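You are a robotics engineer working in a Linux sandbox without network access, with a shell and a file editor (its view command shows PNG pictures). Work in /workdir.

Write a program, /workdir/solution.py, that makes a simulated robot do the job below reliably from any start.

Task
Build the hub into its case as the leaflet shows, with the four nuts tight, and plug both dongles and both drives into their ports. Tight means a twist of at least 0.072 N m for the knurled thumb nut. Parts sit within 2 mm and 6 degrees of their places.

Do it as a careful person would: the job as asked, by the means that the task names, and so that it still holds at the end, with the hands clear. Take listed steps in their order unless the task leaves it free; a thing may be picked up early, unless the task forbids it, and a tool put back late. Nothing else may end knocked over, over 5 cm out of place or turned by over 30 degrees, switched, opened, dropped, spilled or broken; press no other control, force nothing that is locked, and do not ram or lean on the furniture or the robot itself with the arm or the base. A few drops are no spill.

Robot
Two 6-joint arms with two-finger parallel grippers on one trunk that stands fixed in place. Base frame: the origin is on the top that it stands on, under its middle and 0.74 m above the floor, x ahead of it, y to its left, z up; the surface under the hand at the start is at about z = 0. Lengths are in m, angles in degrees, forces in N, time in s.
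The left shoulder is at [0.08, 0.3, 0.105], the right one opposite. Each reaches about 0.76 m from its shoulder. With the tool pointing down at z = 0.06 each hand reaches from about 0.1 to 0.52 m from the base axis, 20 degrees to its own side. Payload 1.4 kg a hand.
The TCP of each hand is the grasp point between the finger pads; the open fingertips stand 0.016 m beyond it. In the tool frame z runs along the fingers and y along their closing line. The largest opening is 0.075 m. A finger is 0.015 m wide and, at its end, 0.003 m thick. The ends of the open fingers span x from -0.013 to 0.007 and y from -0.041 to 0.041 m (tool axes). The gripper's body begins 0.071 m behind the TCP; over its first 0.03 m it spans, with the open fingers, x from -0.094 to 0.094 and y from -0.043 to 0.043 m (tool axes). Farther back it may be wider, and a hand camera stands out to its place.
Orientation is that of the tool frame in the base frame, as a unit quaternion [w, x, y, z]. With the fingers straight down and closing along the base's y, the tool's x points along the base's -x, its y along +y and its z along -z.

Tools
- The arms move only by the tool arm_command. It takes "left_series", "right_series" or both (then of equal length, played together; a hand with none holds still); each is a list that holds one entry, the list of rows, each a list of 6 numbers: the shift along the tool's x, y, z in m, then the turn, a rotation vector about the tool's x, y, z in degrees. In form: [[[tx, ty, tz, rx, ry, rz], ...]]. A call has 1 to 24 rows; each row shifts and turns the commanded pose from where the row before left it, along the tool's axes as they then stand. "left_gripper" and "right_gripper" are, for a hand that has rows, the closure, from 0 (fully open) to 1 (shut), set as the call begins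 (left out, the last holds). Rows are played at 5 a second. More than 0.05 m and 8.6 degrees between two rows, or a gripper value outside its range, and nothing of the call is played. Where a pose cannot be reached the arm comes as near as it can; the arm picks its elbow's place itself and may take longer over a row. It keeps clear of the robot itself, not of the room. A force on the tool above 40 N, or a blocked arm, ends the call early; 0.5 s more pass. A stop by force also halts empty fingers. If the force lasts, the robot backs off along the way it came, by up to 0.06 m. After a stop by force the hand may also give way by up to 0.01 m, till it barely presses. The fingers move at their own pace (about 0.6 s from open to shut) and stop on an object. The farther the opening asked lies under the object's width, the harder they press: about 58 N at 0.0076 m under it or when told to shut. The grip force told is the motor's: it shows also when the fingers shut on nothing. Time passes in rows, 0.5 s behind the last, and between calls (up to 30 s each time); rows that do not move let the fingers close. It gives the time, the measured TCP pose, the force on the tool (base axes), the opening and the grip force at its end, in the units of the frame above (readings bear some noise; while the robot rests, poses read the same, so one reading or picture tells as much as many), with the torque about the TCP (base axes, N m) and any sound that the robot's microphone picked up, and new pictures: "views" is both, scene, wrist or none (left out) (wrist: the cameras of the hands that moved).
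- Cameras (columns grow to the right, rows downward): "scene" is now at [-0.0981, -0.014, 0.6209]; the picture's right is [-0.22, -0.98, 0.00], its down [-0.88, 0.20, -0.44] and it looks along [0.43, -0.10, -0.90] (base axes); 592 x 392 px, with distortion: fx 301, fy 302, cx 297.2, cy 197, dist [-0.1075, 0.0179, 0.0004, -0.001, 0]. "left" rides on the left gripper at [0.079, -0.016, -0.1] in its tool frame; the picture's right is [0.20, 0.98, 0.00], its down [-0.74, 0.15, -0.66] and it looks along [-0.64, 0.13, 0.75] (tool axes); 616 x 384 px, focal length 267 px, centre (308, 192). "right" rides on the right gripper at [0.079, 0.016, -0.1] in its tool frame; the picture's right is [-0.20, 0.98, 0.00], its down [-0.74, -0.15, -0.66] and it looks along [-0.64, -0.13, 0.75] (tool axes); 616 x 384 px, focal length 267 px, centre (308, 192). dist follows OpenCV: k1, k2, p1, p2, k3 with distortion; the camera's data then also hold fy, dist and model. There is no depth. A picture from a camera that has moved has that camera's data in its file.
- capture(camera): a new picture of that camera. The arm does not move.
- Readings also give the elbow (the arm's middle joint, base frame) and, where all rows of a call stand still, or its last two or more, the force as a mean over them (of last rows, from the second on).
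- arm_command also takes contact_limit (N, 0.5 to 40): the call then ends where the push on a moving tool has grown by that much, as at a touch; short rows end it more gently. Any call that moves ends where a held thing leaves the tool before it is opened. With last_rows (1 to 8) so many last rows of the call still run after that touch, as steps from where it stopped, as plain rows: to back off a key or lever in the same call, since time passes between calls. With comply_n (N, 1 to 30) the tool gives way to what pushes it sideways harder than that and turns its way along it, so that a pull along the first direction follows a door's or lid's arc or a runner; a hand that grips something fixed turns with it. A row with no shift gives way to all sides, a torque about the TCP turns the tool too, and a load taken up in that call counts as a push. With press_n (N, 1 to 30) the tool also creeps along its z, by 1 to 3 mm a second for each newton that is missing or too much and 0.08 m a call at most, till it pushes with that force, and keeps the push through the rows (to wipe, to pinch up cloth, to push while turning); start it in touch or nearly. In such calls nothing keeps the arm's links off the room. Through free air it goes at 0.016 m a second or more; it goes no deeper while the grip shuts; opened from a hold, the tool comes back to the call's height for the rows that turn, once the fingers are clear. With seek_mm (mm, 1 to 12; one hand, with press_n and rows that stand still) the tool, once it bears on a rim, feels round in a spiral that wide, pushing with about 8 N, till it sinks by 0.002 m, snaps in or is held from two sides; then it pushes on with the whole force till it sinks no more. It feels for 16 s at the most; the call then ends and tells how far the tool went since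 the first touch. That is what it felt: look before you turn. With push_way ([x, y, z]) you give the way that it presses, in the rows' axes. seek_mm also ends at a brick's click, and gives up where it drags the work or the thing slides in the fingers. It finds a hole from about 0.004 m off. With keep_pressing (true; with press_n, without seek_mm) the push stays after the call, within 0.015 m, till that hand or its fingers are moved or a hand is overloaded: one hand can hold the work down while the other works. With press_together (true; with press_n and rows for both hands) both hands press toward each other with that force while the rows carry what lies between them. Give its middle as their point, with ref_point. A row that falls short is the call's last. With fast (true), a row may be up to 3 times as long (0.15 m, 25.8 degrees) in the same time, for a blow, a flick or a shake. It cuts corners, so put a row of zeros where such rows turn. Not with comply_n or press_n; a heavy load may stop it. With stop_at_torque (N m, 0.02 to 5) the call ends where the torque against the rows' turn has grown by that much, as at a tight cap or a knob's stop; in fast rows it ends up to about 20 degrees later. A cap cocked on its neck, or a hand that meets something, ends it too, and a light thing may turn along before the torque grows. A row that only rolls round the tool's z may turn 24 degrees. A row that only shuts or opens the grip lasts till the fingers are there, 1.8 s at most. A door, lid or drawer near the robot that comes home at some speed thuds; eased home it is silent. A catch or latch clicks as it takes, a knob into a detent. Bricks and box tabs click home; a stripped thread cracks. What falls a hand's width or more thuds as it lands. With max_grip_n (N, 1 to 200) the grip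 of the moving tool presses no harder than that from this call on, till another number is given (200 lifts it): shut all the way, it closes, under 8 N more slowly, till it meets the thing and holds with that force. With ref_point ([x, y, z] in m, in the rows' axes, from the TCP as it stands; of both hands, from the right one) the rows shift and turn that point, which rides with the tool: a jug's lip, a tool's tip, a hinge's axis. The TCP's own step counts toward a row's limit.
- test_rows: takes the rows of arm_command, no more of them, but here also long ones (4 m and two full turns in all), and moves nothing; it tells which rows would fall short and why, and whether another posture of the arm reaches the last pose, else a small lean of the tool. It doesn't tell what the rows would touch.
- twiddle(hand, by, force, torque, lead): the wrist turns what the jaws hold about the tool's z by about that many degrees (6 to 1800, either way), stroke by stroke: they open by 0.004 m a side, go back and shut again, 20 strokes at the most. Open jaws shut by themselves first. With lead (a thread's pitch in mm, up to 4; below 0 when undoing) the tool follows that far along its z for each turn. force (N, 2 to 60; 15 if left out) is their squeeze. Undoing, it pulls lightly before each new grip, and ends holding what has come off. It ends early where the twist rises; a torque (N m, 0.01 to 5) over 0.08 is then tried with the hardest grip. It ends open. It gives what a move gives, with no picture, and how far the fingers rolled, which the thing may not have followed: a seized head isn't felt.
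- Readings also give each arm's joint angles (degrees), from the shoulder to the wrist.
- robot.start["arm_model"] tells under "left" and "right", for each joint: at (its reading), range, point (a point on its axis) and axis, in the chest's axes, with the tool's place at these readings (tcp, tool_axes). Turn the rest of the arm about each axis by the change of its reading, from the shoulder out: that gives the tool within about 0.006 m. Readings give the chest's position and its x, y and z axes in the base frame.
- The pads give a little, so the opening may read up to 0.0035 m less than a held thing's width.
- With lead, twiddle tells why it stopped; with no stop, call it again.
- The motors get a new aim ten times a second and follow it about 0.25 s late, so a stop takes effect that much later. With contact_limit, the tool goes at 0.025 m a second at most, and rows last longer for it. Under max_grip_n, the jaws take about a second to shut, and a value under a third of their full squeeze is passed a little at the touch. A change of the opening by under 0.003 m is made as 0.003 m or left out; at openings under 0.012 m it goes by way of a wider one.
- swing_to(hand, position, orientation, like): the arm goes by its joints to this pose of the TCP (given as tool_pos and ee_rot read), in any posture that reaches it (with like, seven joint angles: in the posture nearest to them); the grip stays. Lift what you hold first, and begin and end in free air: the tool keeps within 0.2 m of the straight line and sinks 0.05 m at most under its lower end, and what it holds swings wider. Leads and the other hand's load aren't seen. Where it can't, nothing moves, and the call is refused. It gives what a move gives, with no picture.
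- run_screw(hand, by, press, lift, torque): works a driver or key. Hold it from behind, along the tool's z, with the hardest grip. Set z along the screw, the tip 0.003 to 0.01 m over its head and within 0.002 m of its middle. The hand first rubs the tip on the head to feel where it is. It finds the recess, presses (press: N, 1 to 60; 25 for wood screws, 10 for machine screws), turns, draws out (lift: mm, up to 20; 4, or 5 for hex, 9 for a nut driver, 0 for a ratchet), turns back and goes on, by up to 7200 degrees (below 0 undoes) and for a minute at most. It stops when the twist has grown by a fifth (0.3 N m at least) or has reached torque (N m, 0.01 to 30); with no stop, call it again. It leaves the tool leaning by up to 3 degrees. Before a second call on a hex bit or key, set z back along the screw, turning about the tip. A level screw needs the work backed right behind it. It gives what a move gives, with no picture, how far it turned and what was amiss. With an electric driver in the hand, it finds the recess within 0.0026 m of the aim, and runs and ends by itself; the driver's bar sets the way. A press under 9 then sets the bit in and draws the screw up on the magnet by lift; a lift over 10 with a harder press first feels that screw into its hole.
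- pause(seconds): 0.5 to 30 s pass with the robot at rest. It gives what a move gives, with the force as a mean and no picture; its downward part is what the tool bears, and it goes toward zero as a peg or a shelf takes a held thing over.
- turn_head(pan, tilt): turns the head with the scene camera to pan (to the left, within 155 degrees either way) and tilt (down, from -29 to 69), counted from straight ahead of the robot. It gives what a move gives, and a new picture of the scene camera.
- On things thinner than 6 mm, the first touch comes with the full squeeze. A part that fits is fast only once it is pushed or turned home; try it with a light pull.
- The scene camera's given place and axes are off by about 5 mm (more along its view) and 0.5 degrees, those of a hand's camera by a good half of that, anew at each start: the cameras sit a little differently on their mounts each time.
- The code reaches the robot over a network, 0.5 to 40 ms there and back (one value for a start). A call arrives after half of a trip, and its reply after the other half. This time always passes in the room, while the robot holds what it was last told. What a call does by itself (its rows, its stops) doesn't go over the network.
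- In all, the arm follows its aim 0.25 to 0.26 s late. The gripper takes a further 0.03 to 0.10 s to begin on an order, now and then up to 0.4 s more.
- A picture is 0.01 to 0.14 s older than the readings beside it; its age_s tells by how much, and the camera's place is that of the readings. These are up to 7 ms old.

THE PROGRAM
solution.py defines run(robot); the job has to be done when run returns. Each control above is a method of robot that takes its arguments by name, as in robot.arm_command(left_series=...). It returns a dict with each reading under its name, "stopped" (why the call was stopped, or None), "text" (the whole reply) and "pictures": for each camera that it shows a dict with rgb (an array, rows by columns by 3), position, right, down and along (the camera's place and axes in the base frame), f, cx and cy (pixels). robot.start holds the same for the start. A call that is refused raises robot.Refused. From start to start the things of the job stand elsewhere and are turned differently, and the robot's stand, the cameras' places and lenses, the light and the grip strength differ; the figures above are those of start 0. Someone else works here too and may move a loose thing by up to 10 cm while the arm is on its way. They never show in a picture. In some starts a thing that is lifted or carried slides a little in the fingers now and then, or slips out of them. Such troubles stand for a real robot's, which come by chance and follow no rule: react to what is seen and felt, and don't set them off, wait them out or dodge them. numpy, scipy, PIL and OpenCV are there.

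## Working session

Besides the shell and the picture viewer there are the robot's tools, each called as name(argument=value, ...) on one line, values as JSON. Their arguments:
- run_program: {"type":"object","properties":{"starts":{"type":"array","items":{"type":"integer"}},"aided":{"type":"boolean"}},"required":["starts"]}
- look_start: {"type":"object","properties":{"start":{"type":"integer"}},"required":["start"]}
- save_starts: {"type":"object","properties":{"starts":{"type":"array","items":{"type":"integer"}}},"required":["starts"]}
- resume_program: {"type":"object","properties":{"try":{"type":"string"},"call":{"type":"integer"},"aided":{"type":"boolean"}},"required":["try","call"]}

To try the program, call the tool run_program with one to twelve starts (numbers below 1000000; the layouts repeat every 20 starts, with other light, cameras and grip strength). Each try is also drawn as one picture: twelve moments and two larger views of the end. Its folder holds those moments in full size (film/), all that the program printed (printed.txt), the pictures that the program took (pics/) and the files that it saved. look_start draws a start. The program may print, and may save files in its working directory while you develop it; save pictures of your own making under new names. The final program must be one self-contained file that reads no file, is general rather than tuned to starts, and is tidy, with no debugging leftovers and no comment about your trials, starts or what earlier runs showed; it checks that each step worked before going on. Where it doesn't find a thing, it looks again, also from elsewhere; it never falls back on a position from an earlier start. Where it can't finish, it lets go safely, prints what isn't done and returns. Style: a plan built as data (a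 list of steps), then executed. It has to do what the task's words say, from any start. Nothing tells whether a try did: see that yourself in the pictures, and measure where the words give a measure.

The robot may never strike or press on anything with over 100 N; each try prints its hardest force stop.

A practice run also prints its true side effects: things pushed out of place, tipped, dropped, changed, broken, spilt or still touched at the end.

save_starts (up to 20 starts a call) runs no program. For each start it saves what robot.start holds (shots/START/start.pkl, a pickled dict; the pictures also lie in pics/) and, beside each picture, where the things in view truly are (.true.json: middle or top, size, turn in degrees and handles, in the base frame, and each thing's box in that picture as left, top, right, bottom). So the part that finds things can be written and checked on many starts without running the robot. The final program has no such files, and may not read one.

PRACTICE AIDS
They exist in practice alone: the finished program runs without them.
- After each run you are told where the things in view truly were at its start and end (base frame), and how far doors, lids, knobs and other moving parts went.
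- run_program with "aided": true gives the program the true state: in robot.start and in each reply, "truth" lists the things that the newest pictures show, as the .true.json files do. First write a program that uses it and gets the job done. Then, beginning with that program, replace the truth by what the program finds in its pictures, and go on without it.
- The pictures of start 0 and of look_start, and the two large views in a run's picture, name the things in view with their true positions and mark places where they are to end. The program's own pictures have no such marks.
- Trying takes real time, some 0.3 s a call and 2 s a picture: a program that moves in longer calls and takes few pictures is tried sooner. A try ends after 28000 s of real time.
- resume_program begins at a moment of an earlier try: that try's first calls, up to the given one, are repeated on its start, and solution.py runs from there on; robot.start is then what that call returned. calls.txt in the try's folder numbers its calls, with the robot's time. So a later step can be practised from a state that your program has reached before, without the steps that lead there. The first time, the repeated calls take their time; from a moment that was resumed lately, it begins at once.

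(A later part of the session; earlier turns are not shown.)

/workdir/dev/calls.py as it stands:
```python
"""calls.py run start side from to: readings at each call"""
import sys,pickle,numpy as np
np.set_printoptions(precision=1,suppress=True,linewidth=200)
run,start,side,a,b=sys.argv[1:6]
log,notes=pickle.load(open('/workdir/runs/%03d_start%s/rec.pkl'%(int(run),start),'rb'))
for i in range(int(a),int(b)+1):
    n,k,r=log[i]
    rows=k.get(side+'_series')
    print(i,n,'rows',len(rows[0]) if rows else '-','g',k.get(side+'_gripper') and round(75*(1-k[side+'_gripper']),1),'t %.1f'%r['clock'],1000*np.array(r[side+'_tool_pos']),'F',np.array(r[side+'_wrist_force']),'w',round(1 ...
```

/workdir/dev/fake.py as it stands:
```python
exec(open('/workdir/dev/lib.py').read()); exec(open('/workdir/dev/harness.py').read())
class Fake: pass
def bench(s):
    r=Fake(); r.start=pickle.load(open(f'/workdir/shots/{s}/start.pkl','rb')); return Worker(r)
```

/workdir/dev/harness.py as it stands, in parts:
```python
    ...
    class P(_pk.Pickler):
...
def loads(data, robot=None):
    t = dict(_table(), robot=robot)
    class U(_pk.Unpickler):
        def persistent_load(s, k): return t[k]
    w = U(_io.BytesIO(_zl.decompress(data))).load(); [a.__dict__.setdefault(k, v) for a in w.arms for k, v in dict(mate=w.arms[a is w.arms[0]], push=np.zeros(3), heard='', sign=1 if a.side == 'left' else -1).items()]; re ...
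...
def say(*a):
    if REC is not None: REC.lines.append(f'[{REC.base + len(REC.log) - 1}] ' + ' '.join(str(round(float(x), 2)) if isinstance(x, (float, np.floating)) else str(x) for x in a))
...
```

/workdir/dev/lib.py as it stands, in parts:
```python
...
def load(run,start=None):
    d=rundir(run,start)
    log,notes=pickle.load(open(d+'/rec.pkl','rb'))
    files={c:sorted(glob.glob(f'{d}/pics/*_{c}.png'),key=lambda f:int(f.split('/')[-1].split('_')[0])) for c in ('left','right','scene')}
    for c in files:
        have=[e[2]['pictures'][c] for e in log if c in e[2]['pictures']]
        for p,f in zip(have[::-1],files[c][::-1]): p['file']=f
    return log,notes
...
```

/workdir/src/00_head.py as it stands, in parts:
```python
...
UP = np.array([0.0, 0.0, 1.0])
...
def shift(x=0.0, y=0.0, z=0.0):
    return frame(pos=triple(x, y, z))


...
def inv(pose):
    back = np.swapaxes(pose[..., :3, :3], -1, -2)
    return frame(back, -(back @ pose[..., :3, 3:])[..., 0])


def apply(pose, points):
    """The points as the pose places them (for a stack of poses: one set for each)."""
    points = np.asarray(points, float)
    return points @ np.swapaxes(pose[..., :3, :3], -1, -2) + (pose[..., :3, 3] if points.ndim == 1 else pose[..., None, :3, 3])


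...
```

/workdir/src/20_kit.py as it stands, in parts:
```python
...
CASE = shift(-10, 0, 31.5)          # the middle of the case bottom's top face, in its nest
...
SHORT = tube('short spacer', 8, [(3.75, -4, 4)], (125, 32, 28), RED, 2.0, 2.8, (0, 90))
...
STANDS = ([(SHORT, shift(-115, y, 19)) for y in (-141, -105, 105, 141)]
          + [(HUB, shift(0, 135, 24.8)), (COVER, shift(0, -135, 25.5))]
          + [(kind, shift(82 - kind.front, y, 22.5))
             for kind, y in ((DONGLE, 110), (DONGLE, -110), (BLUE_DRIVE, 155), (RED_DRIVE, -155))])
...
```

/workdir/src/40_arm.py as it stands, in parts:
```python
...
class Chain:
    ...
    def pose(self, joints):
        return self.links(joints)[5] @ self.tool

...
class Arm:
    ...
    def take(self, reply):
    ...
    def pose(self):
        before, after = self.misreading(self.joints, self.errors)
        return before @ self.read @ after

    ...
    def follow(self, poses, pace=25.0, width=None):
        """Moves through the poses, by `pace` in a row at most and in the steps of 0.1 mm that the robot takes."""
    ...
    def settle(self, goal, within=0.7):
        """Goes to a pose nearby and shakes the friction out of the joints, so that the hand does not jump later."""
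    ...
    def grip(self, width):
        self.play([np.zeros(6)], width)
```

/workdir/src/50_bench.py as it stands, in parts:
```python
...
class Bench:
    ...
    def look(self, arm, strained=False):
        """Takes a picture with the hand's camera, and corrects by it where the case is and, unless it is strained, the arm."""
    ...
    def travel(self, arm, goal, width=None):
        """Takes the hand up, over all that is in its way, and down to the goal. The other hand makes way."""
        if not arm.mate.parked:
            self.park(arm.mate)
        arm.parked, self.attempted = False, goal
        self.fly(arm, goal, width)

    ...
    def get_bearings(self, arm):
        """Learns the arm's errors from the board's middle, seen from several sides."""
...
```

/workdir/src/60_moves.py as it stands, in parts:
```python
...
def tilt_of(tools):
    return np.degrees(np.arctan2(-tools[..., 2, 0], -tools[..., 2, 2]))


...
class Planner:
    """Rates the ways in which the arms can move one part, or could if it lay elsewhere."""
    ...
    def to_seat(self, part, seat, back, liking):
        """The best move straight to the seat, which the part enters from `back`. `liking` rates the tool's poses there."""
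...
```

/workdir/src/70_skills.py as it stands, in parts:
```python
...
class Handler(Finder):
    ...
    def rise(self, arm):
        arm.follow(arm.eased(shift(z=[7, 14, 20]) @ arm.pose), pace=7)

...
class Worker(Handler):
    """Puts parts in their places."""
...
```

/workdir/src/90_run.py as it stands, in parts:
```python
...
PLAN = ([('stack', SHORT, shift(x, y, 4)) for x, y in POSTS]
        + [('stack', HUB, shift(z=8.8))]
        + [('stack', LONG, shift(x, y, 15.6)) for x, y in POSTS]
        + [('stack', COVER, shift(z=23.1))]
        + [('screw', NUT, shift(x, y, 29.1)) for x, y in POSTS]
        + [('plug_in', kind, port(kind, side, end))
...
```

```bash
cd /workdir; sed -i "s/^    n,k,r=log\[i\]/    n,k,r=log[i]\n    if 'clock' not in r: print(i,n); continue/" dev/calls.py; python dev/calls.py 32 31 right 101 107; python dev/calls.py 32 31 right 193 199; python dev/calls.py 32 29 left 121 127;  python dev/calls.py 32 26 left 213 218
```

```text
101 arm_command rows 10 g None t 296.6 [ 145.1 -148.2   43.9] F [ 0.4  0.9 -0.4] w 16.0 0.0 
102 arm_command rows 10 g None t 299.1 [ 145.1 -147.4   34.7] F [ 1.1  0.  -1.2] w 16.0 0.0 
103 arm_command rows 1 g 4.7 t 300.0 [ 143.8 -147.2   34.9] F [1.9 1.6 0.1] w 6.0 47.6 
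104 arm_command rows 3 g None t 301.1 [ 144.  -147.3   34.7] F [0.6 0.1 3.2] w 6.0 47.0 
105 capture
106 arm_command rows 6 g None t 303.2 [ 144.4 -148.    40.5] F [ -0.3  -2.5 -13.1] w 6.8 21.4 
107 arm_command rows 16 g None t 305.6 [ 173.9 -116.4   66.2] F [ 0.2  0.  -0.7] w 4.0 0.0 
193 arm_command rows 10 g None t 506.9 [144.7  61.6  48.8] F [0.9 0.1 1.2] w 16.0 0.0 
194 arm_command rows 11 g None t 509.7 [144.3  61.6  38.9] F [0.4 0.  0.4] w 16.0 0.0 
195 arm_command rows 1 g 4.7 t 510.6 [144.1  61.7  38.9] F [0.6 0.4 0.8] w 6.0 51.3 
196 arm_command rows 3 g None t 511.7 [144.6  61.9  37.2] F [-0.4 -0.1  1.4] w 6.0 51.3 
197 capture
198 arm_command rows 6 g None t 513.8 [144.1  60.9  49.2] F [-0.1 -0.1 -0.5] w 6.4 18.8 
199 arm_command rows 11 g None t 516.5 [229.9 -19.8  86.4] F [0.6 1.7 0.5] w 6.4 18.5 
121 arm_command rows 10 g None t 358.8 [252.   76.4  48.9] F [-0.6  0.8  0.3] w 16.0 0.0 
122 arm_command rows 11 g None t 361.5 [251.8  75.1  38.4] F [0.  0.8 0.1] w 16.0 0.1 
123 arm_command rows 1 g 4.7 t 362.5 [251.4  74.4  38.2] F [ 0.1  0.7 -0.3] w 6.8 17.0 
124 arm_command rows 3 g None t 363.6 [251.3  74.3  38.2] F [ 2.7 -3.9  4.7] w 6.8 16.3 
125 capture
126 arm_command rows 6 g None t 365.8 [251.3  74.3  42.4] F [-1.6  3.1 -9. ] w 6.7 16.1 
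127 arm_command rows 17 g None t 370.3 [327.9 -89.7  92.3] F [0.4 0.5 1.6] w 4.3 0.2 
213 arm_command rows 11 g None t 557.5 [255.3 148.   34.7] F [ 0.3 -0.1  0.8] w 14.3 0.1 
214 arm_command rows 1 g 4.7 t 558.4 [256.1 148.8  34.4] F [ 2.7 -3.6  1. ] w 5.9 51.0 
215 arm_command rows 3 g None t 560.1 [255.2 147.6  34.2] F [ 1.2 -0.5  2.7] w 6.6 14.8 
216 capture
217 arm_command rows 6 g None t 562.1 [253.8 149.   39.4] F [ -1.2   0.4 -12.2] w 6.6 16.3 
218 arm_command rows 15 g None t 564.0 [288.2 120.8  61.7] F [0.6 0.4 1. ] w 3.8 0.0 
```

```bash
cd /workdir; sed -n 1,60p dev/v.py; python dev/v.py 45 4 4 32:31:35n,37n,37,71n 32:29:41n,43n,43 32:26:79n
```

```text
"""v.py half scale cols run:start:note[n],note.. ...   zoomed overlays round the fingertips (n: no overlay; b: both)"""
exec(open('/workdir/dev/fake.py').read())
def note_view(log,n):
    w=loads(n['state']); arm=[a for a in w.arms if a.side==n['side']][0]
    v=View(pic(log[n['call']][2]['pictures'][n['side']]),n['pose'],n['mount']); v.bodies=w.bodies(arm); return w,arm,v
if __name__=='__main__':
    half,scale,cols=int(sys.argv[1]),float(sys.argv[2]),int(sys.argv[3]); ims=[]; labels=[]
    for arg in sys.argv[4:]:
        r,s,ns=arg.split(':'); log,notes=load(int(r),int(s))
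        for a in ns.split(','):
            n=notes[int(a.rstrip('nb'))]; w,arm,v=note_view(log,n)
            for B in [None] if a.endswith('n') else [None,v.bodies] if a.endswith('b') else [v.bodies]:
                ims.append(zoom(v,apply(v.pose@inv(v.mount),TIP+(-8,0,6)),half,scale,B) if half else overlay(v,B,scale=scale)); labels.append(f'{s}:{a}')
    sheet(ims,cols,'/tmp/s.png',labels=labels)
```

View /tmp/s.png

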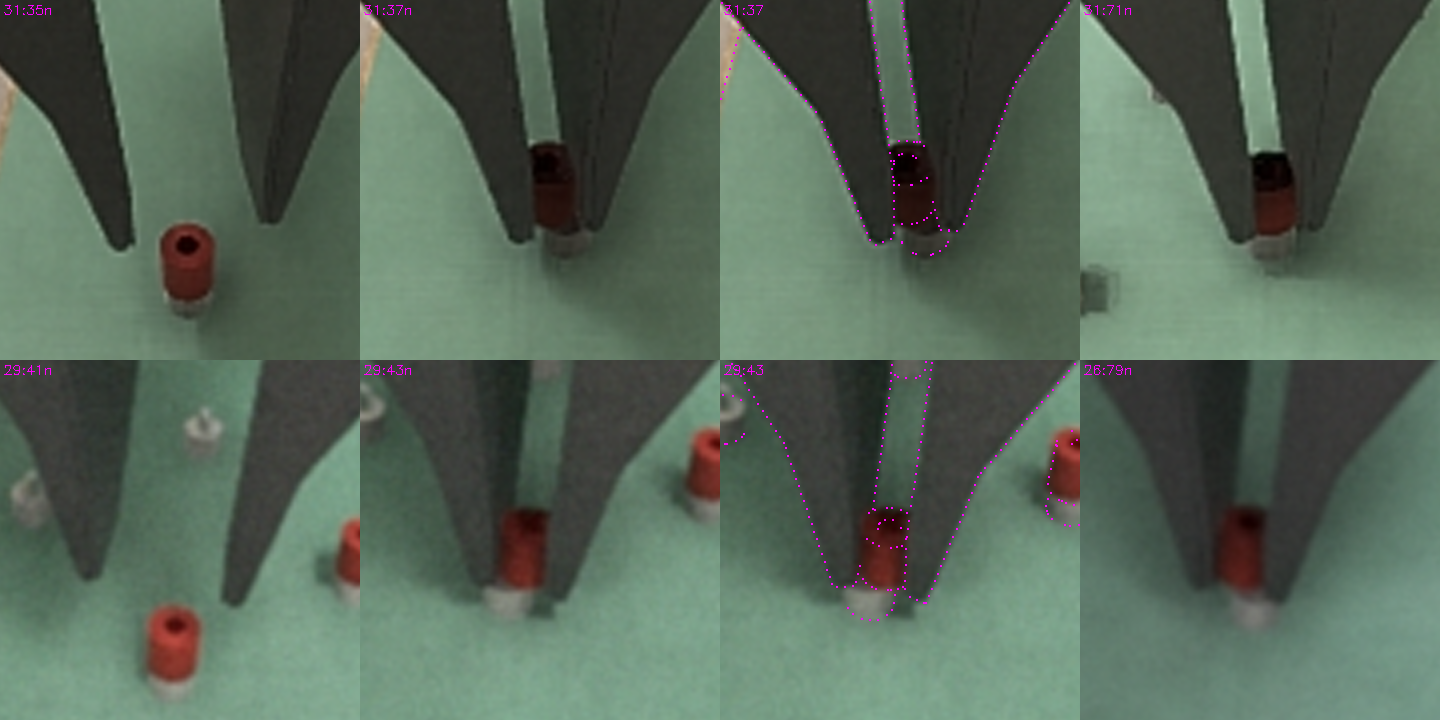

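```bash
cd /workdir; diff old/src_029/70_skills.py src/70_skills.py | head -40; diff old/src_029/60_moves.py src/60_moves.py | head -60; grep -l "short spacer has slipped" runs/*/log.txt; grep -c "pick short" runs/0[23]*/log.txt | awk -F: '{s+=$2} END {print s}'
```

```text
27c27
<         if fit.share < 0.4 and len(fit.good) > 15:
---
>         if not fit.holds and len(fit.good) > 15:
34c34
<         if arm.squeeze < 8 or not move.width - 4.5 < arm.width < np.ptp(apply(inv(move.grasp), part.kind.points)[:, 1]) + 1:
---
>         if arm.squeeze < 6 or not move.width - 4.5 < arm.width < np.ptp(apply(inv(move.grasp), part.kind.points)[:, 1]) + 1:
83c83
<         move = self.lay_aside(part, list(Planner(self, part).picks(part, (0, -2, 2, -3.5, 3.5, -5, 5, -9, 9), (0, -10, 10, -20, 20, -32, 32))))
---
>         move = self.lay_aside(part, list(Planner(self, part).picks(part, CRAMPED)))
130,131c130,131
< PECKS = np.array([(0, 0), (0, 0), (0, 0), (0.9, 0), (-0.9, 0), (0, 0.8), (0, -0.8), (1.7, 0), (-1.7, 0), (0, 0)])
< STROKE = -7.5 * np.arange(29)   # the turns that a nut goes through in one grip
---
> PECKS = np.vstack([np.zeros((3, 2)), ring(1.05, count=6)[[0, 3, 1, 4, 2, 5]], (0, 0), ring(2, count=10)[[0, 5, 1, 6, 4, 9, 2, 7, 3, 8]]])
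> STROKE = -7.5 * np.arange(30)   # the turns that a nut goes through in one grip
132a133
> PITCH, TURNS = 0.5, 9           # a nut's thread, and the turns within which it must get tight
135,136c136,138
< PUSHES = np.arange(2, 23, 2.5)  # N; a plug is pushed ever harder till it snaps home
< BRACE = 18                      # N with which the other hand holds the board down meanwhile
---
> # The rising pushes (N) on a plug, each with how far it is past the port's rim by then if it is in line.
> PUSHES = [(4, 0.5), (7, 1.2), (10, 1.9), (12.5, 2.6), (15, 3.9), (17.5, 3.9), (19, 3.9)]
> BRACE = 18                      # N with which the other hand holds the board down during the harder ones
149a152,156
> def sweep(arm, poses):
>     """Through how many of the poses in a row the arm can go."""
>     return np.minimum.accumulate(arm.leeway(poses).min(1) > 0).sum()
> 
> 
155a163
>         self.rim = 0.0                          # the least depth at which the plug in hand has been stopped
213,214c221
<         count = np.minimum.accumulate(arm.leeway(poses).min(1) > 0).sum()
<         for last in range(4, max(count, 5), 4):
---
>         for last in range(4, max(sweep(arm, poses) - 1, 5), 4):
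6a7,9
> # How far off its middle, how far askew and how shallow a part may be taken, as a rule and where it lies in a corner.
> PROPER = (0, -2.5, 2.5), (0,), (1,)
> CRAMPED = (0, -2, 2, -3.5, 3.5, -5, 5, -9, 9), (0, -10, 10, -20, 20, -32, 32, -45, 45), (1, 0.45)
44,45c47,48
< def grasps(part, yaws, tilts, offsets):
<     """The tool's poses for pinching the part."""
---
> def grasps(part, yaws, tilts, offsets=0.0, shares=1.0):
>     """The tool's poses for pinching the part, that far off its middle and at that share of the proper depth."""
47,49c50,53
<     depth = min(part.kind.depth if is_upright(part) else 4.5, middle[2] - ground_at(middle) - 0.9)
<     return (frame(pos=middle) @ spin(z=yaws) @ shift(x=offsets) @ attitude(0, tilts)
<             @ shift(-3 * sine, 0, (depth - 2.5 * np.abs(sine)) / cosine - TIP[2]))
---
>     depth = shares * min(part.kind.depth if is_upright(part) else 4.5, middle[2] - ground_at(middle) - 0.9)
>     tools = (frame(pos=middle) @ spin(z=yaws) @ shift(x=offsets) @ attitude(0, tilts)
>              @ shift(-3 * sine, 0, (depth - 2.5 * np.abs(sine)) / cosine - TIP[2]))
>     return shift(z=np.maximum(0, ground_at(middle) + 0.6 - lowest(tools, FINGER))) @ tools
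91,95c95,97
<     def picks(self, part, offsets=(0, -2.5, 2.5), skews=(0,)):
<         """For each arm and width, the grasps that it can take the part with, and their merits.
< 
<         Where the part lies close to something else, the fingers may take it off its middle or askew.
<         """
---
>     def picks(self, part, choices=PROPER):
>         """For each arm and width, the grasps that it can take the part with, and their merits."""
>         offsets, skews, depths = choices
97,98c99,100
<             yaws, tilts, aside = grid(yaws, TILTS, offsets)
<             tools = grasps(part, yaws, tilts, aside)
---
>             yaws, tilts, aside, shares = grid(yaws, TILTS, offsets, depths)
>             tools = grasps(part, yaws, tilts, aside, shares)
100c102
<             merits = self.rate(arm, tools, width) - 0.8 * np.abs(aside) - np.ptp(across[..., 1], axis=1) + width
---
>             merits = self.rate(arm, tools, width) - 0.8 * np.abs(aside) - 4 * (1 - shares) - np.ptp(across[..., 1], axis=1) + width
runs/032_start26/log.txt
runs/032_start29/log.txt
runs/032_start31/log.txt
128
```

```bash
cd /workdir; cat > dev/pk.py <<'E'
"""pk.py run... : for each pick of a short spacer, where the hand stood relative to the peg"""
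exec(open('/workdir/dev/v.py').read().rsplit("\nif __"+"name__",1)[0])
import glob,re
for run in sys.argv[1:]:
  for d in sorted(glob.glob('/workdir/runs/%03d_start*'%int(run))):
    s=int(d.split('start')[1])
    try: log,notes=load(int(run),s)
    except Exception: continue
    for k,n in enumerate(notes):
        if n['tag']=='locate' and k+2<len(notes) and notes[k+2]['tag']=='load' and notes[k+1]['call']-n['call']<12:
            w=loads(notes[k+2]['state']); arm=[a for a in w.arms if a.side==n['side']][0]
            if arm.load.kind is not SHORT: continue
            w0=loads(n['state']); T=notes[k+2]['pose']@inv(notes[k+2]['mount'])
            p=min((p for p in w0.loose if p.kind is SHORT),key=lambda p:np.linalg.norm((p.pose-T)[:3,3]))
            peg=min((P[:3,3] for kd,P in STANDS if kd is SHORT),key=lambda q:np.linalg.norm(q-T[:3,3]))
            c=notes[k+2]['call']; S=n['side']; R=lambda i:log[i][2]
            print(run,s,c,S[0],'located-peg',(p.pose[:3,3]-peg)@T[:3,:3],'peg in tool(pic)',apply(inv(T),peg),'(arm)',apply(inv(arm.pose),peg),'w',round(1000*R(c-2)[S+'_grip_width'],1),R(c-2)[S+'_finger_force'],'Fy %.1f'%((arm.base[:3,:3]@R(c-1)[S+'_wrist_force'])@T[:3,1]),'lift Fz',R(c+1)[S+'_wrist_force'][2])
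E
OMP_NUM_THREADS=1 python dev/pk.py 32 2>&1 | sed 's/  */ /g; s/\[ /[/g; s/ \]/]/g'
```

```text
32 22 131 r located-peg [-0.22 0.05 0.04] peg in tool(pic) [1.46 0.2 13.1] (arm) [1.29 0.39 13.13] w 6.5 14.5 Fy 0.5 lift Fz -2.1
32 22 150 r located-peg [-0.44 -0.26 0.07] peg in tool(pic) [1.49 0.51 13.92] (arm) [1.42 0.21 13.9] w 6.6 10.7 Fy 0.6 lift Fz -1.5
32 22 174 r located-peg [-0.17 -0.33 0.03] peg in tool(pic) [1.07 0.46 12.86] (arm) [0.82 0.73 13.4] w 6.0 53.8 Fy 0.5 lift Fz -1.6
32 22 199 l located-peg [-0.51 0.24 0.09] peg in tool(pic) [1.35 -0.62 11.83] (arm) [0.94 -0.35 11.7] w 6.6 15.8 Fy 1.5 lift Fz -0.9
32 23 105 r located-peg [-0.34 -0.28 -0.03] peg in tool(pic) [0.06 0.08 12.13] (arm) [-0.41 -0.3 12.37] w 6.5 13.3 Fy -0.4 lift Fz -3.1
32 23 128 r located-peg [-0.62 -0.17 0.11] peg in tool(pic) [1.24 0.65 13.16] (arm) [1.26 0.52 13.] w 6.2 47.6 Fy 1.1 lift Fz -0.4
32 23 150 r located-peg [-0.2 -0.42 0.03] peg in tool(pic) [0.46 1.06 13.07] (arm) [0.56 0.28 13.23] w 6.5 10.3 Fy 0.5 lift Fz -1.7
32 23 174 l located-peg [-0.1 0.26 0.03] peg in tool(pic) [1.11 0.17 12.71] (arm) [1.16 -0.64 11.9] w 6.8 13.7 Fy -0.0 lift Fz -1.5
32 26 160 l located-peg [-1.08 0.29 0.2] peg in tool(pic) [1.97 -1.15 11.92] (arm) [2.15 -0.79 11.97] w 6.3 14.4 Fy -0.4 lift Fz -0.5
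32 26 183 r located-peg [-0.46 -0.25 0.08] peg in tool(pic) [1.28 0.42 13.85] (arm) [1.3 0.34 13.82] w 6.6 15.7 Fy 0.6 lift Fz -2.9
32 26 216 l located-peg [-1.1 -0.07 0.21] peg in tool(pic) [2.03 -2.62 13.59] (arm) [2.31 -1.07 13.25] w 5.9 51.0 Fy 0.2 lift Fz -12.2
32 26 283 l located-peg [-0.4 0.52 0.08] peg in tool(pic) [0.46 -0.4 12.67] (arm) [0.83 -0.01 12.9] w 6.3 14.7 Fy 0.2 lift Fz -3.7
32 27 116 l located-peg [-0.49 0.34 0.09] peg in tool(pic) [1.2 -0.09 12.43] (arm) [1.26 0.19 12.44] w 6.7 15.1 Fy -2.0 lift Fz -0.9
32 27 137 r located-peg [-0.38 -0.24 0.06] peg in tool(pic) [0.94 0.75 12.57] (arm) [1.22 0.37 12.19] w 6.4 14.0 Fy -0.0 lift Fz -1.2
32 27 155 r located-peg [-0.31 -0.1 0.05] peg in tool(pic) [0.68 -1.56 13.91] (arm) [1.04 -1.04 13.27] w 6.4 49.7 Fy 0.6 lift Fz -2.3
32 27 177 l located-peg [-0.08 0.67 0.01] peg in tool(pic) [0.14 -1.4 11.62] (arm) [0.4 -0.97 12.11] w 6.4 13.9 Fy -0.0 lift Fz -3.3
32 29 125 l located-peg [-0.55 0.4 0.09] peg in tool(pic) [1.72 1.61 12.87] (arm) [1.52 0.98 12.87] w 6.8 17.0 Fy -0.9 lift Fz -9.0
32 29 261 r located-peg [0.26 0.15 -0.05] peg in tool(pic) [0.53 -0.29 13.23] (arm) [0.69 0.18 13.91] w 6.7 15.6 Fy 0.1 lift Fz -0.8
32 29 284 r located-peg [-0.02 -0.1 0.] peg in tool(pic) [1.04 0.85 12.18] (arm) [0.77 0.11 12.62] w 6.1 52.0 Fy -1.6 lift Fz -3.2
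32 31 105 r located-peg [0.1 -0.12 -0.01] peg in tool(pic) [0.66 -1.87 13.35] (arm) [1.11 -1.04 13.3] w 6.0 47.6 Fy -0.6 lift Fz -13.1
32 31 173 l located-peg [-0.41 0.46 0.07] peg in tool(pic) [0.49 -0.66 12.19] (arm) [0.42 -0.44 11.96] w 6.0 50.9 Fy 0.4 lift Fz -2.9
32 31 197 r located-peg [-0.09 -0.49 0.02] peg in tool(pic) [0.91 0.88 12.51] (arm) [0.75 0.61 12.49] w 6.0 51.3 Fy 0.4 lift Fz -0.5
32 31 218 r located-peg [0.26 -0.42 -0.02] peg in tool(pic) [0.08 0.46 12.09] (arm) [-0.35 1.21 12.29] w 6.4 49.9 Fy 1.6 lift Fz -2.3
32 32 118 l located-peg [0.1 0.04 -0.02] peg in tool(pic) [-0.06 -0.52 12.33] (arm) [0.26 -0.6 12.61] w 6.5 13.0 Fy 0.1 lift Fz -1.3
32 32 138 l located-peg [0.08 0.06 0.01] peg in tool(pic) [-0.23 -0.48 12.68] (arm) [-0.36 -0.8 12.72] w 6.8 8.5 Fy -0.6 lift Fz -2.2
32 32 162 r located-peg [-0.21 -0.29 0.04] peg in tool(pic) [1.64 0.12 13.25] (arm) [1.54 0.17 13.24] w 6.5 12.8 Fy 0.2 lift Fz -1.1
32 32 189 l located-peg [0. 0.25 0.] peg in tool(pic) [0.51 -0.63 11.76] (arm) [0.63 -0.03 11.88] w 6.5 13.0 Fy -1.0 lift Fz -1.5
32 33 116 r located-peg [-0.44 -0.1 -0.03] peg in tool(pic) [1.86 -0.38 11.43] (arm) [1.23 -0.06 12.4] w 5.9 45.0 Fy -0.1 lift Fz -4.8
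32 33 139 r located-peg [-0.5 -0.36 0.09] peg in tool(pic) [1.1 0.24 12.3] (arm) [1.27 -0.23 12.36] w 6.2 16.7 Fy 1.0 lift Fz -2.3
32 33 163 r located-peg [-0.06 -0.35 0.01] peg in tool(pic) [1.28 0.79 12.71] (arm) [1.41 0.14 12.72] w 6.2 45.1 Fy -0.4 lift Fz -2.2
32 33 186 r located-peg [-0.24 -0.4 0.04] peg in tool(pic) [1.39 0.65 12.27] (arm) [1.3 -0.14 12.33] w 5.9 45.2 Fy -0.2 lift Fz -0.8
32 36 181 r located-peg [-0.34 0.19 0.06] peg in tool(pic) [3.48 -0.41 12.27] (arm) [3.65 -0.41 12.09] w 6.0 49.7 Fy 1.1 lift Fz -1.6
32 36 211 r located-peg [-0.42 -0.38 0.07] peg in tool(pic) [0.81 0.82 12.48] (arm) [0.93 0.58 12.57] w 6.5 16.1 Fy -0.1 lift Fz -1.3
32 36 232 r located-peg [-0.05 -0.54 0.01] peg in tool(pic) [-0.22 0.61 13.25] (arm) [-0.16 0.01 13.32] w 6.0 47.0 Fy 0.6 lift Fz -1.4
32 36 274 l located-peg [-0.22 0.2 0.04] peg in tool(pic) [0.97 -0.11 12.11] (arm) [0.62 0.15 12.29] w 6.0 50.2 Fy 1.5 lift Fz -0.4
32 39 107 l located-peg [-0.57 0.19 0.1] peg in tool(pic) [2.07 -0.25 13.83] (arm) [1.65 0.31 13.68] w 6.5 14.4 Fy 0.5 lift Fz -3.3
32 39 126 l located-peg [-0.77 0.16 0.14] peg in tool(pic) [2.16 -1.03 12.38] (arm) [1.64 -0.86 12.06] w 6.5 14.8 Fy -1.1 lift Fz -0.8
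32 39 149 l located-peg [-0.09 0.45 0.02] peg in tool(pic) [0.14 -0.2 11.28] (arm) [0.34 0.31 11.79] w 5.9 52.9 Fy 0.2 lift Fz -1.2
32 39 167 l located-peg [-0.19 0.45 0.03] peg in tool(pic) [0.2 -0.32 12.21] (arm) [0.3 -0.38 12.23] w 5.9 51.8 Fy -0.2 lift Fz -0.2
```

```bash
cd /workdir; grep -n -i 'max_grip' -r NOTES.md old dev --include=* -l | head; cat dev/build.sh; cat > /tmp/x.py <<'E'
def dev_run(robot):
    w = Worker(robot)
    for arm in w.arms: w.get_bearings(arm)
    mode = int(round(w.arms[0].base[0, 3] * 1000)) % 2
    for k, part in enumerate([p for p in w.loose if p.kind is SHORT]):
        seat = PLAN[0][2]
        move = Planner(w, part).to_seat(part, CASE @ seat, 30 * UP, lambda arm, tools: -0.08 * np.abs(tilt_of(tools) - 12))
        arm, peg = move.arm, part.pose[:3, 3].copy()
        gentle = (k + mode) % 2
        dy = (2.2, -2.2)[k // 2]
        goal = part.pose @ move.grasp @ shift(y=dy)
        w.travel(arm, shift(z=14) @ goal, width=16)
        w.look(arm)
        arm.settle(shift(z=9) @ goal, within=1.0); arm.settle(goal, within=0.7)
        v = w.look(arm); before = apply(inv(v.pose @ inv(arm.mount)), peg)
        if gentle:
            arm.take(robot.arm_command(**{arm.side + '_series': [[[0] * 6]], arm.side + '_gripper': 1 - 4.7 / 75, 'max_grip_n': 4}))
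            say('G1', arm.width, arm.squeeze, robot.log[-1][2]['clock'] - robot.log[-3][2]['clock'])
            arm.take(robot.arm_command(**{arm.side + '_series': [[[0] * 6]], arm.side + '_gripper': 1 - 4.7 / 75, 'max_grip_n': 200}))
        else:
            arm.grip(4.7)
        ws = arm.width, arm.squeeze
        v = w.look(arm, strained=True); after = apply(inv(v.pose @ inv(arm.mount)), peg)
        arm.follow(shift(z=[6, 12]) @ goal, pace=3)
        say('RES', 'gentle' if gentle else 'plain', 'before', before[1], 'after', after[1], *ws, 'Fz', arm.force[2], arm.width)
        if arm.force[2] < -6:
            arm.follow([goal] * 2, pace=3)
            for side in (1, 2.5):
                arm.follow([goal @ shift(y=side * after[1] * 2)] * 2 + [goal @ shift(y=-dy)] * 2, pace=2)
                v = w.look(arm, strained=True); after2 = apply(inv(v.pose @ inv(arm.mount)), peg)
                arm.follow(shift(z=[6, 12]) @ goal @ shift(y=-dy), pace=3)
                say('RES   freed?', side, after2[1], 'Fz', arm.force[2], arm.width)
                if arm.force[2] > -6: break
                arm.follow([goal @ shift(y=-dy)] * 2, pace=3)
            else:
                arm.grip(16); w.rise(arm); continue
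        arm.follow([shift(x=20, z=14) @ goal, shift(x=20, z=-4) @ goal], pace=5); arm.grip(16); w.rise(arm)
        w.loose.remove(part)
E
dev/build.sh /tmp/x.py
```

```text
#!/bin/bash
# dev/build.sh [final | extra dev files ...]
cd /workdir
if [ "$1" = final ]; then cat src/*.py > solution.py; else cat src/*.py dev/harness.py "$@" > solution.py; fi
python -m py_compile solution.py && wc -l solution.py
1827 solution.py
```

run_program(starts=[26,29,31,22,23,27], aided=true)

```text
start 26: the program ran to its end; ended at 183 s after 103 calls; force stops 0; side effects: none; picture: runs/033_start26/film.png
truly, at the start (base frame, m): soldered hub middle [0.371, 0.18, 0.028], turned -90.0 degrees; case cover middle [0.371, -0.09, 0.026], turned -90.0 degrees; knurled thumb nut middle [0.489, 0.065, 0.015], turned 50.0 degrees; knurled thumb nut middle [0.41, 0.129, 0.015], turned -80.0 degrees; knurled thumb nut middle [0.503, 0.11, 0.015], turned 29.0 degrees; short dongle middle [0.449, 0.155, 0.023], turned -90.0 degrees; long drive middle [0.437, -0.11, 0.023], turned -90.0 degrees; short dongle middle [0.449, -0.065, 0.023], turned -90.0 degrees; long drive middle [0.437, 0.2, 0.023], turned -90.0 degrees; yellow towel middle [0.361, 0.431, 0.022], its own corners [[0.413, 0.542, 0.007], [0.317, 0.53, 0.001], [0.3, 0.473, 0.009], [0.439, 0.339, 0.001]], 20% lying open; teal t-shirt middle [0.318, -0.529, 0.046], its own corners (two of the hem, then the upper outer ends) [[0.219, -0.486, 0.002], [0.251, -0.505, 0.001], [0.221, -0.569, 0.03], [0.221, -0.554, 0.004]], the middle of its top edge [0.376, -0.55, 0.078], 12% lying open; case bottom middle [0.361, 0.045, 0.043], turned -90.0 degrees; case kit board middle [0.371, 0.045, 0.015], turned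 -90.0 degrees; hub case leaflet middle [0.65, 0.035, 0.133], turned -90.0 degrees
truly, at the end (base frame, m): case cover middle [0.371, -0.09, 0.026], turned -90.0 degrees; short spacer middle [0.274, 0.147, 0.014], turned -77.0 degrees; long spacer middle [0.159, 0.094, 0.006], turned -178.0 degrees; short spacer middle [0.274, 0.182, 0.014], turned -82.0 degrees; short spacer middle [0.275, -0.06, 0.014], turned -87.0 degrees; long spacer middle [0.198, 0.205, 0.006], turned 129.0 degrees; long spacer middle [0.299, -0.096, 0.021], turned -90.0 degrees; short dongle middle [0.449, 0.155, 0.023], turned -90.0 degrees; long drive middle [0.437, -0.11, 0.023], turned -90.0 degrees; short dongle middle [0.449, -0.065, 0.023], turned -90.0 degrees; case bottom middle [0.361, 0.045, 0.043], turned -90.0 degrees; teal t-shirt middle [0.318, -0.529, 0.046], its own corners (two of the hem, then the upper outer ends) [[0.219, -0.486, 0.002], [0.251, -0.505, 0.001], [0.221, -0.569, 0.03], [0.221, -0.554, 0.004]], the middle of its top edge [0.376, -0.55, 0.078], 12% lying open; case kit board middle [0.371, 0.045, 0.015], turned -90.0 degrees; yellow towel middle [0.361, 0.431, 0.022], its own corners [[0.413, 0.542, 0.007], [0.317, 0.53, 0.001], [0.3, 0.473, 0.009], [0.439, 0.339, 0.001]], 20% lying open; hub case leaflet middle [0.65, 0.035, 0.133], turned -90.0 degrees

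start 29: the program ran to its end; ended at 168 s after 92 calls; force stops 0; side effects: none; picture: runs/033_start29/film.png
truly, at the start (base frame, m): soldered hub middle [0.371, 0.08, 0.028], turned -90.0 degrees; case cover middle [0.371, -0.19, 0.026], turned -90.0 degrees; knurled thumb nut middle [0.407, 0.187, 0.005], turned -136.0 degrees; knurled thumb nut middle [0.364, 0.176, 0.006], turned -151.0 degrees; knurled thumb nut middle [0.46, -0.253, 0.015], turned 3.0 degrees; knurled thumb nut middle [0.504, -0.081, 0.015], turned -164.0 degrees; short dongle middle [0.449, 0.055, 0.023], turned -90.0 degrees; long drive middle [0.437, -0.21, 0.023], turned -90.0 degrees; short dongle middle [0.449, -0.165, 0.023], turned -90.0 degrees; long drive middle [0.437, 0.1, 0.023], turned -90.0 degrees; yellow towel middle [0.361, 0.331, 0.022], its own corners [[0.413, 0.442, 0.007], [0.317, 0.43, 0.001], [0.3, 0.373, 0.009], [0.439, 0.239, 0.001]], 20% lying open; case bottom middle [0.361, -0.055, 0.043], turned -90.0 degrees; case kit board middle [0.371, -0.055, 0.015], turned -90.0 degrees; teal t-shirt middle [0.318, -0.629, 0.046], its own corners (two of the hem, then the upper outer ends) [[0.219, -0.586, 0.002], [0.251, -0.605, 0.001], [0.221, -0.669, 0.03], [0.221, -0.654, 0.004]], the middle of its top edge [0.376, -0.65, 0.078], 12% lying open; hub case leaflet middle [0.644, -0.034, 0.133], turned -89.0 degrees
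truly, at the end (base frame, m): soldered hub middle [0.371, 0.08, 0.028], turned -90.0 degrees; case cover middle [0.371, -0.19, 0.026], turned -90.0 degrees; short spacer middle [0.275, 0.051, 0.014], turned -96.0 degrees; short spacer middle [0.277, 0.085, 0.014], turned -90.0 degrees; long spacer middle [0.323, 0.116, 0.016], turned 78.0 degrees; short spacer middle [0.276, -0.159, 0.014], turned -87.0 degrees; long spacer middle [0.171, 0.017, 0.006], turned 42.0 degrees; short spacer middle [0.275, -0.194, 0.014], turned -98.0 degrees; knurled thumb nut middle [0.364, 0.176, 0.006], turned -151.0 degrees; knurled thumb nut middle [0.46, -0.253, 0.015], turned 3.0 degrees; knurled thumb nut middle [0.504, -0.081, 0.015], turned -164.0 degrees; short dongle middle [0.449, 0.055, 0.023], turned -90.0 degrees; long drive middle [0.437, -0.21, 0.023], turned -90.0 degrees; short dongle middle [0.449, -0.165, 0.023], turned -90.0 degrees; long drive middle [0.437, 0.1, 0.023], turned -90.0 degrees; case bottom middle [0.361, -0.055, 0.043], turned -90.0 degrees

start 31: the program ran to its end; ended at 95 s after 51 calls; force stops 0; side effects: none; picture: runs/033_start31/film.png
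truly, at the start (base frame, m): soldered hub middle [0.271, 0.08, 0.028], turned -90.0 degrees; case cover middle [0.271, -0.19, 0.026], turned -90.0 degrees; long spacer middle [0.114, 0.093, 0.003], turned 92.0 degrees; knurled thumb nut middle [0.233, -0.186, 0.015], turned -10.0 degrees; knurled thumb nut middle [0.262, -0.134, 0.015], turned -104.0 degrees; knurled thumb nut middle [0.243, -0.232, 0.015], turned 67.0 degrees; knurled thumb nut middle [0.406, -0.247, 0.015], turned -22.0 degrees; short dongle middle [0.349, 0.055, 0.023], turned -90.0 degrees; long drive middle [0.337, -0.21, 0.023], turned -90.0 degrees; short dongle middle [0.349, -0.165, 0.023], turned -90.0 degrees; long drive middle [0.337, 0.1, 0.023], turned -90.0 degrees; yellow towel middle [0.261, 0.331, 0.022], its own corners [[0.313, 0.442, 0.007], [0.217, 0.43, 0.001], [0.2, 0.373, 0.009], [0.339, 0.239, 0.001]], 20% lying open; hub case leaflet middle [0.536, -0.061, 0.133], turned -91.0 degrees; case bottom middle [0.261, -0.055, 0.043], turned -90.0 degrees; case kit board middle [0.271, -0.055, 0.015], turned -90.0 degrees; teal t-shirt middle [0.218, -0.629, 0.046], its own corners (two of the hem, then the upper outer ends) [[0.119, -0.586, 0.002], [0.151, -0.605, 0.001], [0.121, -0.669, 0.03], [0.121, -0.654, 0.004]], the middle of its top edge [0.276, -0.65, 0.078], 12% lying open
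truly, at the end (base frame, m): soldered hub middle [0.271, 0.08, 0.028], turned -90.0 degrees; case cover middle [0.271, -0.19, 0.026], turned -90.0 degrees; short spacer middle [0.156, 0.05, 0.019], turned -90.0 degrees; long spacer middle [0.125, -0.076, 0.016], turned -46.0 degrees; short spacer middle [0.156, 0.086, 0.019], turned -90.0 degrees; long spacer middle [0.114, 0.093, 0.003], turned 92.0 degrees; short spacer middle [0.156, -0.16, 0.019], turned -90.0 degrees; long spacer middle [0.126, 0.054, 0.016], turned -123.0 degrees; short spacer middle [0.174, -0.196, 0.014], turned -85.0 degrees; long spacer middle [0.117, -0.179, 0.006], turned 157.0 degrees; knurled thumb nut middle [0.233, -0.186, 0.015], turned -10.0 degrees; knurled thumb nut middle [0.262, -0.134, 0.015], turned -104.0 degrees; knurled thumb nut middle [0.243, -0.232, 0.015], turned 67.0 degrees; knurled thumb nut middle [0.406, -0.247, 0.015], turned -22.0 degrees; short dongle middle [0.349, 0.055, 0.023], turned -90.0 degrees; long drive middle [0.337, -0.21, 0.023], turned -90.0 degrees
[51] ENDED the right arm did not get through

start 22: the program ran to its end; ended at 163 s after 92 calls; force stops 0; side effects: none; picture: runs/033_start22/film.png
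truly, at the start (base frame, m): soldered hub middle [0.321, 0.08, 0.028], turned -90.0 degrees; case cover middle [0.321, -0.19, 0.026], turned -90.0 degrees; knurled thumb nut middle [0.463, -0.164, 0.015], turned -32.0 degrees; knurled thumb nut middle [0.439, 0.161, 0.015], turned 110.0 degrees; short dongle middle [0.399, 0.055, 0.023], turned -90.0 degrees; long drive middle [0.387, -0.21, 0.023], turned -90.0 degrees; short dongle middle [0.399, -0.165, 0.023], turned -90.0 degrees; long drive middle [0.387, 0.1, 0.023], turned -90.0 degrees; yellow towel middle [0.311, 0.331, 0.022], its own corners [[0.363, 0.442, 0.007], [0.267, 0.43, 0.001], [0.25, 0.373, 0.009], [0.389, 0.239, 0.001]], 20% lying open; case bottom middle [0.311, -0.055, 0.043], turned -90.0 degrees; case kit board middle [0.321, -0.055, 0.015], turned -90.0 degrees; hub case leaflet middle [0.597, -0.032, 0.133], turned -90.0 degrees; teal t-shirt middle [0.268, -0.629, 0.046], its own corners (two of the hem, then the upper outer ends) [[0.169, -0.586, 0.002], [0.201, -0.605, 0.001], [0.171, -0.669, 0.03], [0.171, -0.654, 0.004]], the middle of its top edge [0.326, -0.65, 0.078], 12% lying open
truly, at the end (base frame, m): soldered hub middle [0.321, 0.08, 0.028], turned -90.0 degrees; case cover middle [0.321, -0.19, 0.026], turned -90.0 degrees; short spacer middle [0.226, 0.051, 0.014], turned -95.0 degrees; short spacer middle [0.227, 0.087, 0.014], turned -103.0 degrees; long spacer middle [0.146, 0.08, 0.006], turned -125.0 degrees; long spacer middle [0.251, -0.04, 0.016], turned -45.0 degrees; short spacer middle [0.227, -0.193, 0.014], turned -80.0 degrees; knurled thumb nut middle [0.463, -0.164, 0.015], turned -32.0 degrees; knurled thumb nut middle [0.37, -0.049, 0.015],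 turned 147.0 degrees; knurled thumb nut middle [0.439, 0.161, 0.015], turned 110.0 degrees; knurled thumb nut middle [0.438, 0.032, 0.015], turned -108.0 degrees; short dongle middle [0.399, 0.055, 0.023], turned -90.0 degrees; long drive middle [0.387, -0.21, 0.023], turned -90.0 degrees; short dongle middle [0.399, -0.165, 0.023], turned -90.0 degrees; long drive middle [0.387, 0.1, 0.023], turned -90.0 degrees; case bottom middle [0.311, -0.055, 0.043], turned -90.0 degrees

start 23: the program ran to its end; ended at 139 s after 84 calls; force stops 0; side effects: none; picture: runs/033_start23/film.png
truly, at the start (base frame, m): soldered hub middle [0.371, 0.08, 0.028], turned -90.0 degrees; case cover middle [0.371, -0.19, 0.026], turned -90.0 degrees; knurled thumb nut middle [0.389, -0.108, 0.015], turned -18.0 degrees; short dongle middle [0.449, 0.055, 0.023], turned -90.0 degrees; long drive middle [0.437, -0.21, 0.023], turned -90.0 degrees; short dongle middle [0.449, -0.165, 0.023], turned -90.0 degrees; long drive middle [0.437, 0.1, 0.023], turned -90.0 degrees; yellow towel middle [0.361, 0.331, 0.022], its own corners [[0.413, 0.442, 0.007], [0.317, 0.43, 0.001], [0.3, 0.373, 0.009], [0.439, 0.239, 0.001]], 20% lying open; case bottom middle [0.361, -0.055, 0.043], turned -90.0 degrees; case kit board middle [0.371, -0.055, 0.015], turned -90.0 degrees; teal t-shirt middle [0.318, -0.629, 0.046], its own corners (two of the hem, then the upper outer ends) [[0.219, -0.586, 0.002], [0.251, -0.605, 0.001], [0.221, -0.669, 0.03], [0.221, -0.654, 0.004]], the middle of its top edge [0.376, -0.65, 0.078], 12% lying open; hub case leaflet middle [0.64, -0.036, 0.133], turned -89.0 degrees
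truly, at the end (base frame, m): soldered hub middle [0.371, 0.08, 0.028], turned -90.0 degrees; case cover middle [0.371, -0.19, 0.026], turned -90.0 degrees; short spacer middle [0.275, 0.05, 0.014], turned -104.0 degrees; short spacer middle [0.277, 0.086, 0.014], turned -95.0 degrees; long spacer middle [0.243, 0.018, 0.016], turned 45.0 degrees; short spacer middle [0.275, -0.159, 0.014], turned -87.0 degrees; long spacer middle [0.277, -0.025, 0.016], turned 68.0 degrees; short spacer middle [0.276, -0.193, 0.014], turned -81.0 degrees; knurled thumb nut middle [0.389, -0.108, 0.015], turned -18.0 degrees; knurled thumb nut middle [0.528, -0.218, 0.006], turned 72.0 degrees; knurled thumb nut middle [0.415, -0.027, 0.015], turned -59.0 degrees; knurled thumb nut middle [0.366, 0.045, 0.015], turned -178.0 degrees; short dongle middle [0.449, 0.055, 0.023], turned -90.0 degrees; long drive middle [0.437, -0.21, 0.023], turned -90.0 degrees; short dongle middle [0.449, -0.165, 0.023], turned -90.0 degrees; long drive middle [0.437, 0.1, 0.023], turned -90.0 degrees

start 27: the program ran to its end; ended at 162 s after 94 calls; force stops 0; side effects: none; picture: runs/033_start27/film.png
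truly, at the start (base frame, m): soldered hub middle [0.371, 0.13, 0.028], turned -90.0 degrees; case cover middle [0.371, -0.14, 0.026], turned -90.0 degrees; knurled thumb nut middle [0.451, 0.207, 0.015], turned -100.0 degrees; short dongle middle [0.449, 0.105, 0.023], turned -90.0 degrees; long drive middle [0.437, -0.16, 0.023], turned -90.0 degrees; short dongle middle [0.449, -0.115, 0.023], turned -90.0 degrees; long drive middle [0.437, 0.15, 0.023], turned -90.0 degrees; yellow towel middle [0.361, 0.381, 0.022], its own corners [[0.413, 0.492, 0.007], [0.317, 0.48, 0.001], [0.3, 0.423, 0.009], [0.439, 0.289, 0.001]], 20% lying open; teal t-shirt middle [0.318, -0.579, 0.046], its own corners (two of the hem, then the upper outer ends) [[0.219, -0.536, 0.002], [0.251, -0.555, 0.001], [0.221, -0.619, 0.03], [0.221, -0.604, 0.004]], the middle of its top edge [0.376, -0.6, 0.078], 12% lying open; case bottom middle [0.361, -0.005, 0.043], turned -90.0 degrees; case kit board middle [0.371, -0.005, 0.015], turned -90.0 degrees; hub case leaflet middle [0.643, -0.021, 0.133], turned -89.0 degrees
truly, at the end (base frame, m): soldered hub middle [0.371, 0.13, 0.028], turned -90.0 degrees; case cover middle [0.371, -0.14, 0.026], turned -90.0 degrees; short spacer middle [0.274, 0.098, 0.014], turned -93.0 degrees; long spacer middle [0.272, -0.073, 0.016], turned 53.0 degrees; short spacer middle [0.274, 0.133, 0.014], turned -118.0 degrees; long spacer middle [0.289, -0.029, 0.016], turned -64.0 degrees; short spacer middle [0.275, -0.109, 0.014], turned -87.0 degrees; long spacer middle [0.192, 0.073, 0.006], turned 104.0 degrees; short spacer middle [0.275, -0.145, 0.014], turned -82.0 degrees; long spacer middle [0.233, -0.133, 0.016], turned 27.0 degrees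; knurled thumb nut middle [0.379, 0.038, 0.015], turned 65.0 degrees; knurled thumb nut middle [0.451, 0.207, 0.015], turned -100.0 degrees; long drive middle [0.437, -0.16, 0.023], turned -90.0 degrees; short dongle middle [0.449, -0.115, 0.023], turned -90.0 degrees; long drive middle [0.437, 0.15, 0.023], turned -90.0 degrees; case bottom middle [0.361, -0.005, 0.043], turned -90.0 degrees
```

```bash
cd /workdir; grep -hE 'RES|G1|TROUBLE|!' runs/033_start*/log.txt | grep -v 'stops so far' | cut -c1-220
```

```text
[46] G1 6.1 34.6 1.3
[49] RES gentle before -1.86 after -0.26 6.1 34.1 Fz -1.3 6.1
[62] RES plain before -1.81 after 0.11 6.6 14.6 Fz -0.5 6.6
[73] G1 6.3 21.6 1.2
[76] RES gentle before 3.26 after 0.53 6.3 20.9 Fz -1.0 6.3
[89] RES plain before 2.49 after 0.91 6.5 12.0 Fz -1.0 6.5
[39] G1 6.0 30.4 1.2
[42] RES gentle before -2.77 after -0.54 6.0 30.5 Fz -1.0 6.0
[54] RES plain before -2.91 after 0.81 6.5 11.7 Fz 0.0 6.5
[64] G1 6.0 41.1 1.5
[67] RES gentle before 2.67 after 0.75 6.0 40.7 Fz -1.9 6.0
[81] RES plain before 3.14 after 1.09 6.5 11.8 Fz -2.0 6.5
[48] RES plain before -0.48 after -1.72 6.6 21.4 Fz -7.7 6.6
[52] RES   freed? 1 -1.66 Fz -9.9 6.6
[56] RES   freed? 2.5 -1.56 Fz -9.4 6.6
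[70] G1 5.9 34.6 1.2
[73] RES gentle before -1.99 after -0.67 5.9 35.2 Fz -2.5 5.9
[86] RES plain before 1.68 after -0.41 6.3 50.9 Fz -3.3 6.3
[97] G1 6.3 30.4 1.2
[100] RES gentle before 2.45 after -0.22 6.3 30.8 Fz -1.2 6.3
[41] G1 6.1 32.5 1.3
[44] RES gentle before -2.9 after -0.24 6.1 32.4 Fz -3.2 6.1
[59] RES plain before -2.43 after -1.57 6.7 14.3 Fz -8.8 6.7
[63] RES   freed? 1 -1.45 Fz -4.0 6.7
[75] G1 6.4 34.3 1.3
[78] RES gentle before 2.53 after -0.51 6.4 35.0 Fz -1.3 6.4
[91] RES plain before 2.78 after 0.1 6.7 10.0 Fz -1.4 6.7
[44] G1 6.1 58.9 1.3
[47] RES gentle before -2.68 after -0.42 6.7 15.0 Fz -3.0 6.7
[60] RES plain before -2.8 after 0.3 6.5 14.5 Fz -0.7 6.5
[72] G1 6.1 25.6 1.5
[75] RES gentle before 2.81 after 0.19 6.1 25.4 Fz -1.5 6.1
[89] RES plain before 2.51 after 1.04 6.5 12.7 Fz 0.9 6.5
[46] RES plain before -1.93 after -0.37 6.4 50.1 Fz -1.2 6.4
[50]    ! arm_command None ["right hand out of reach, approached as far as the arm can: row 8 (row 8: the arm would meet the robot's body; short by 0.002 m and 5.0 degrees)"]
[51]   TROUBLE in fly : the right arm did not get through
```

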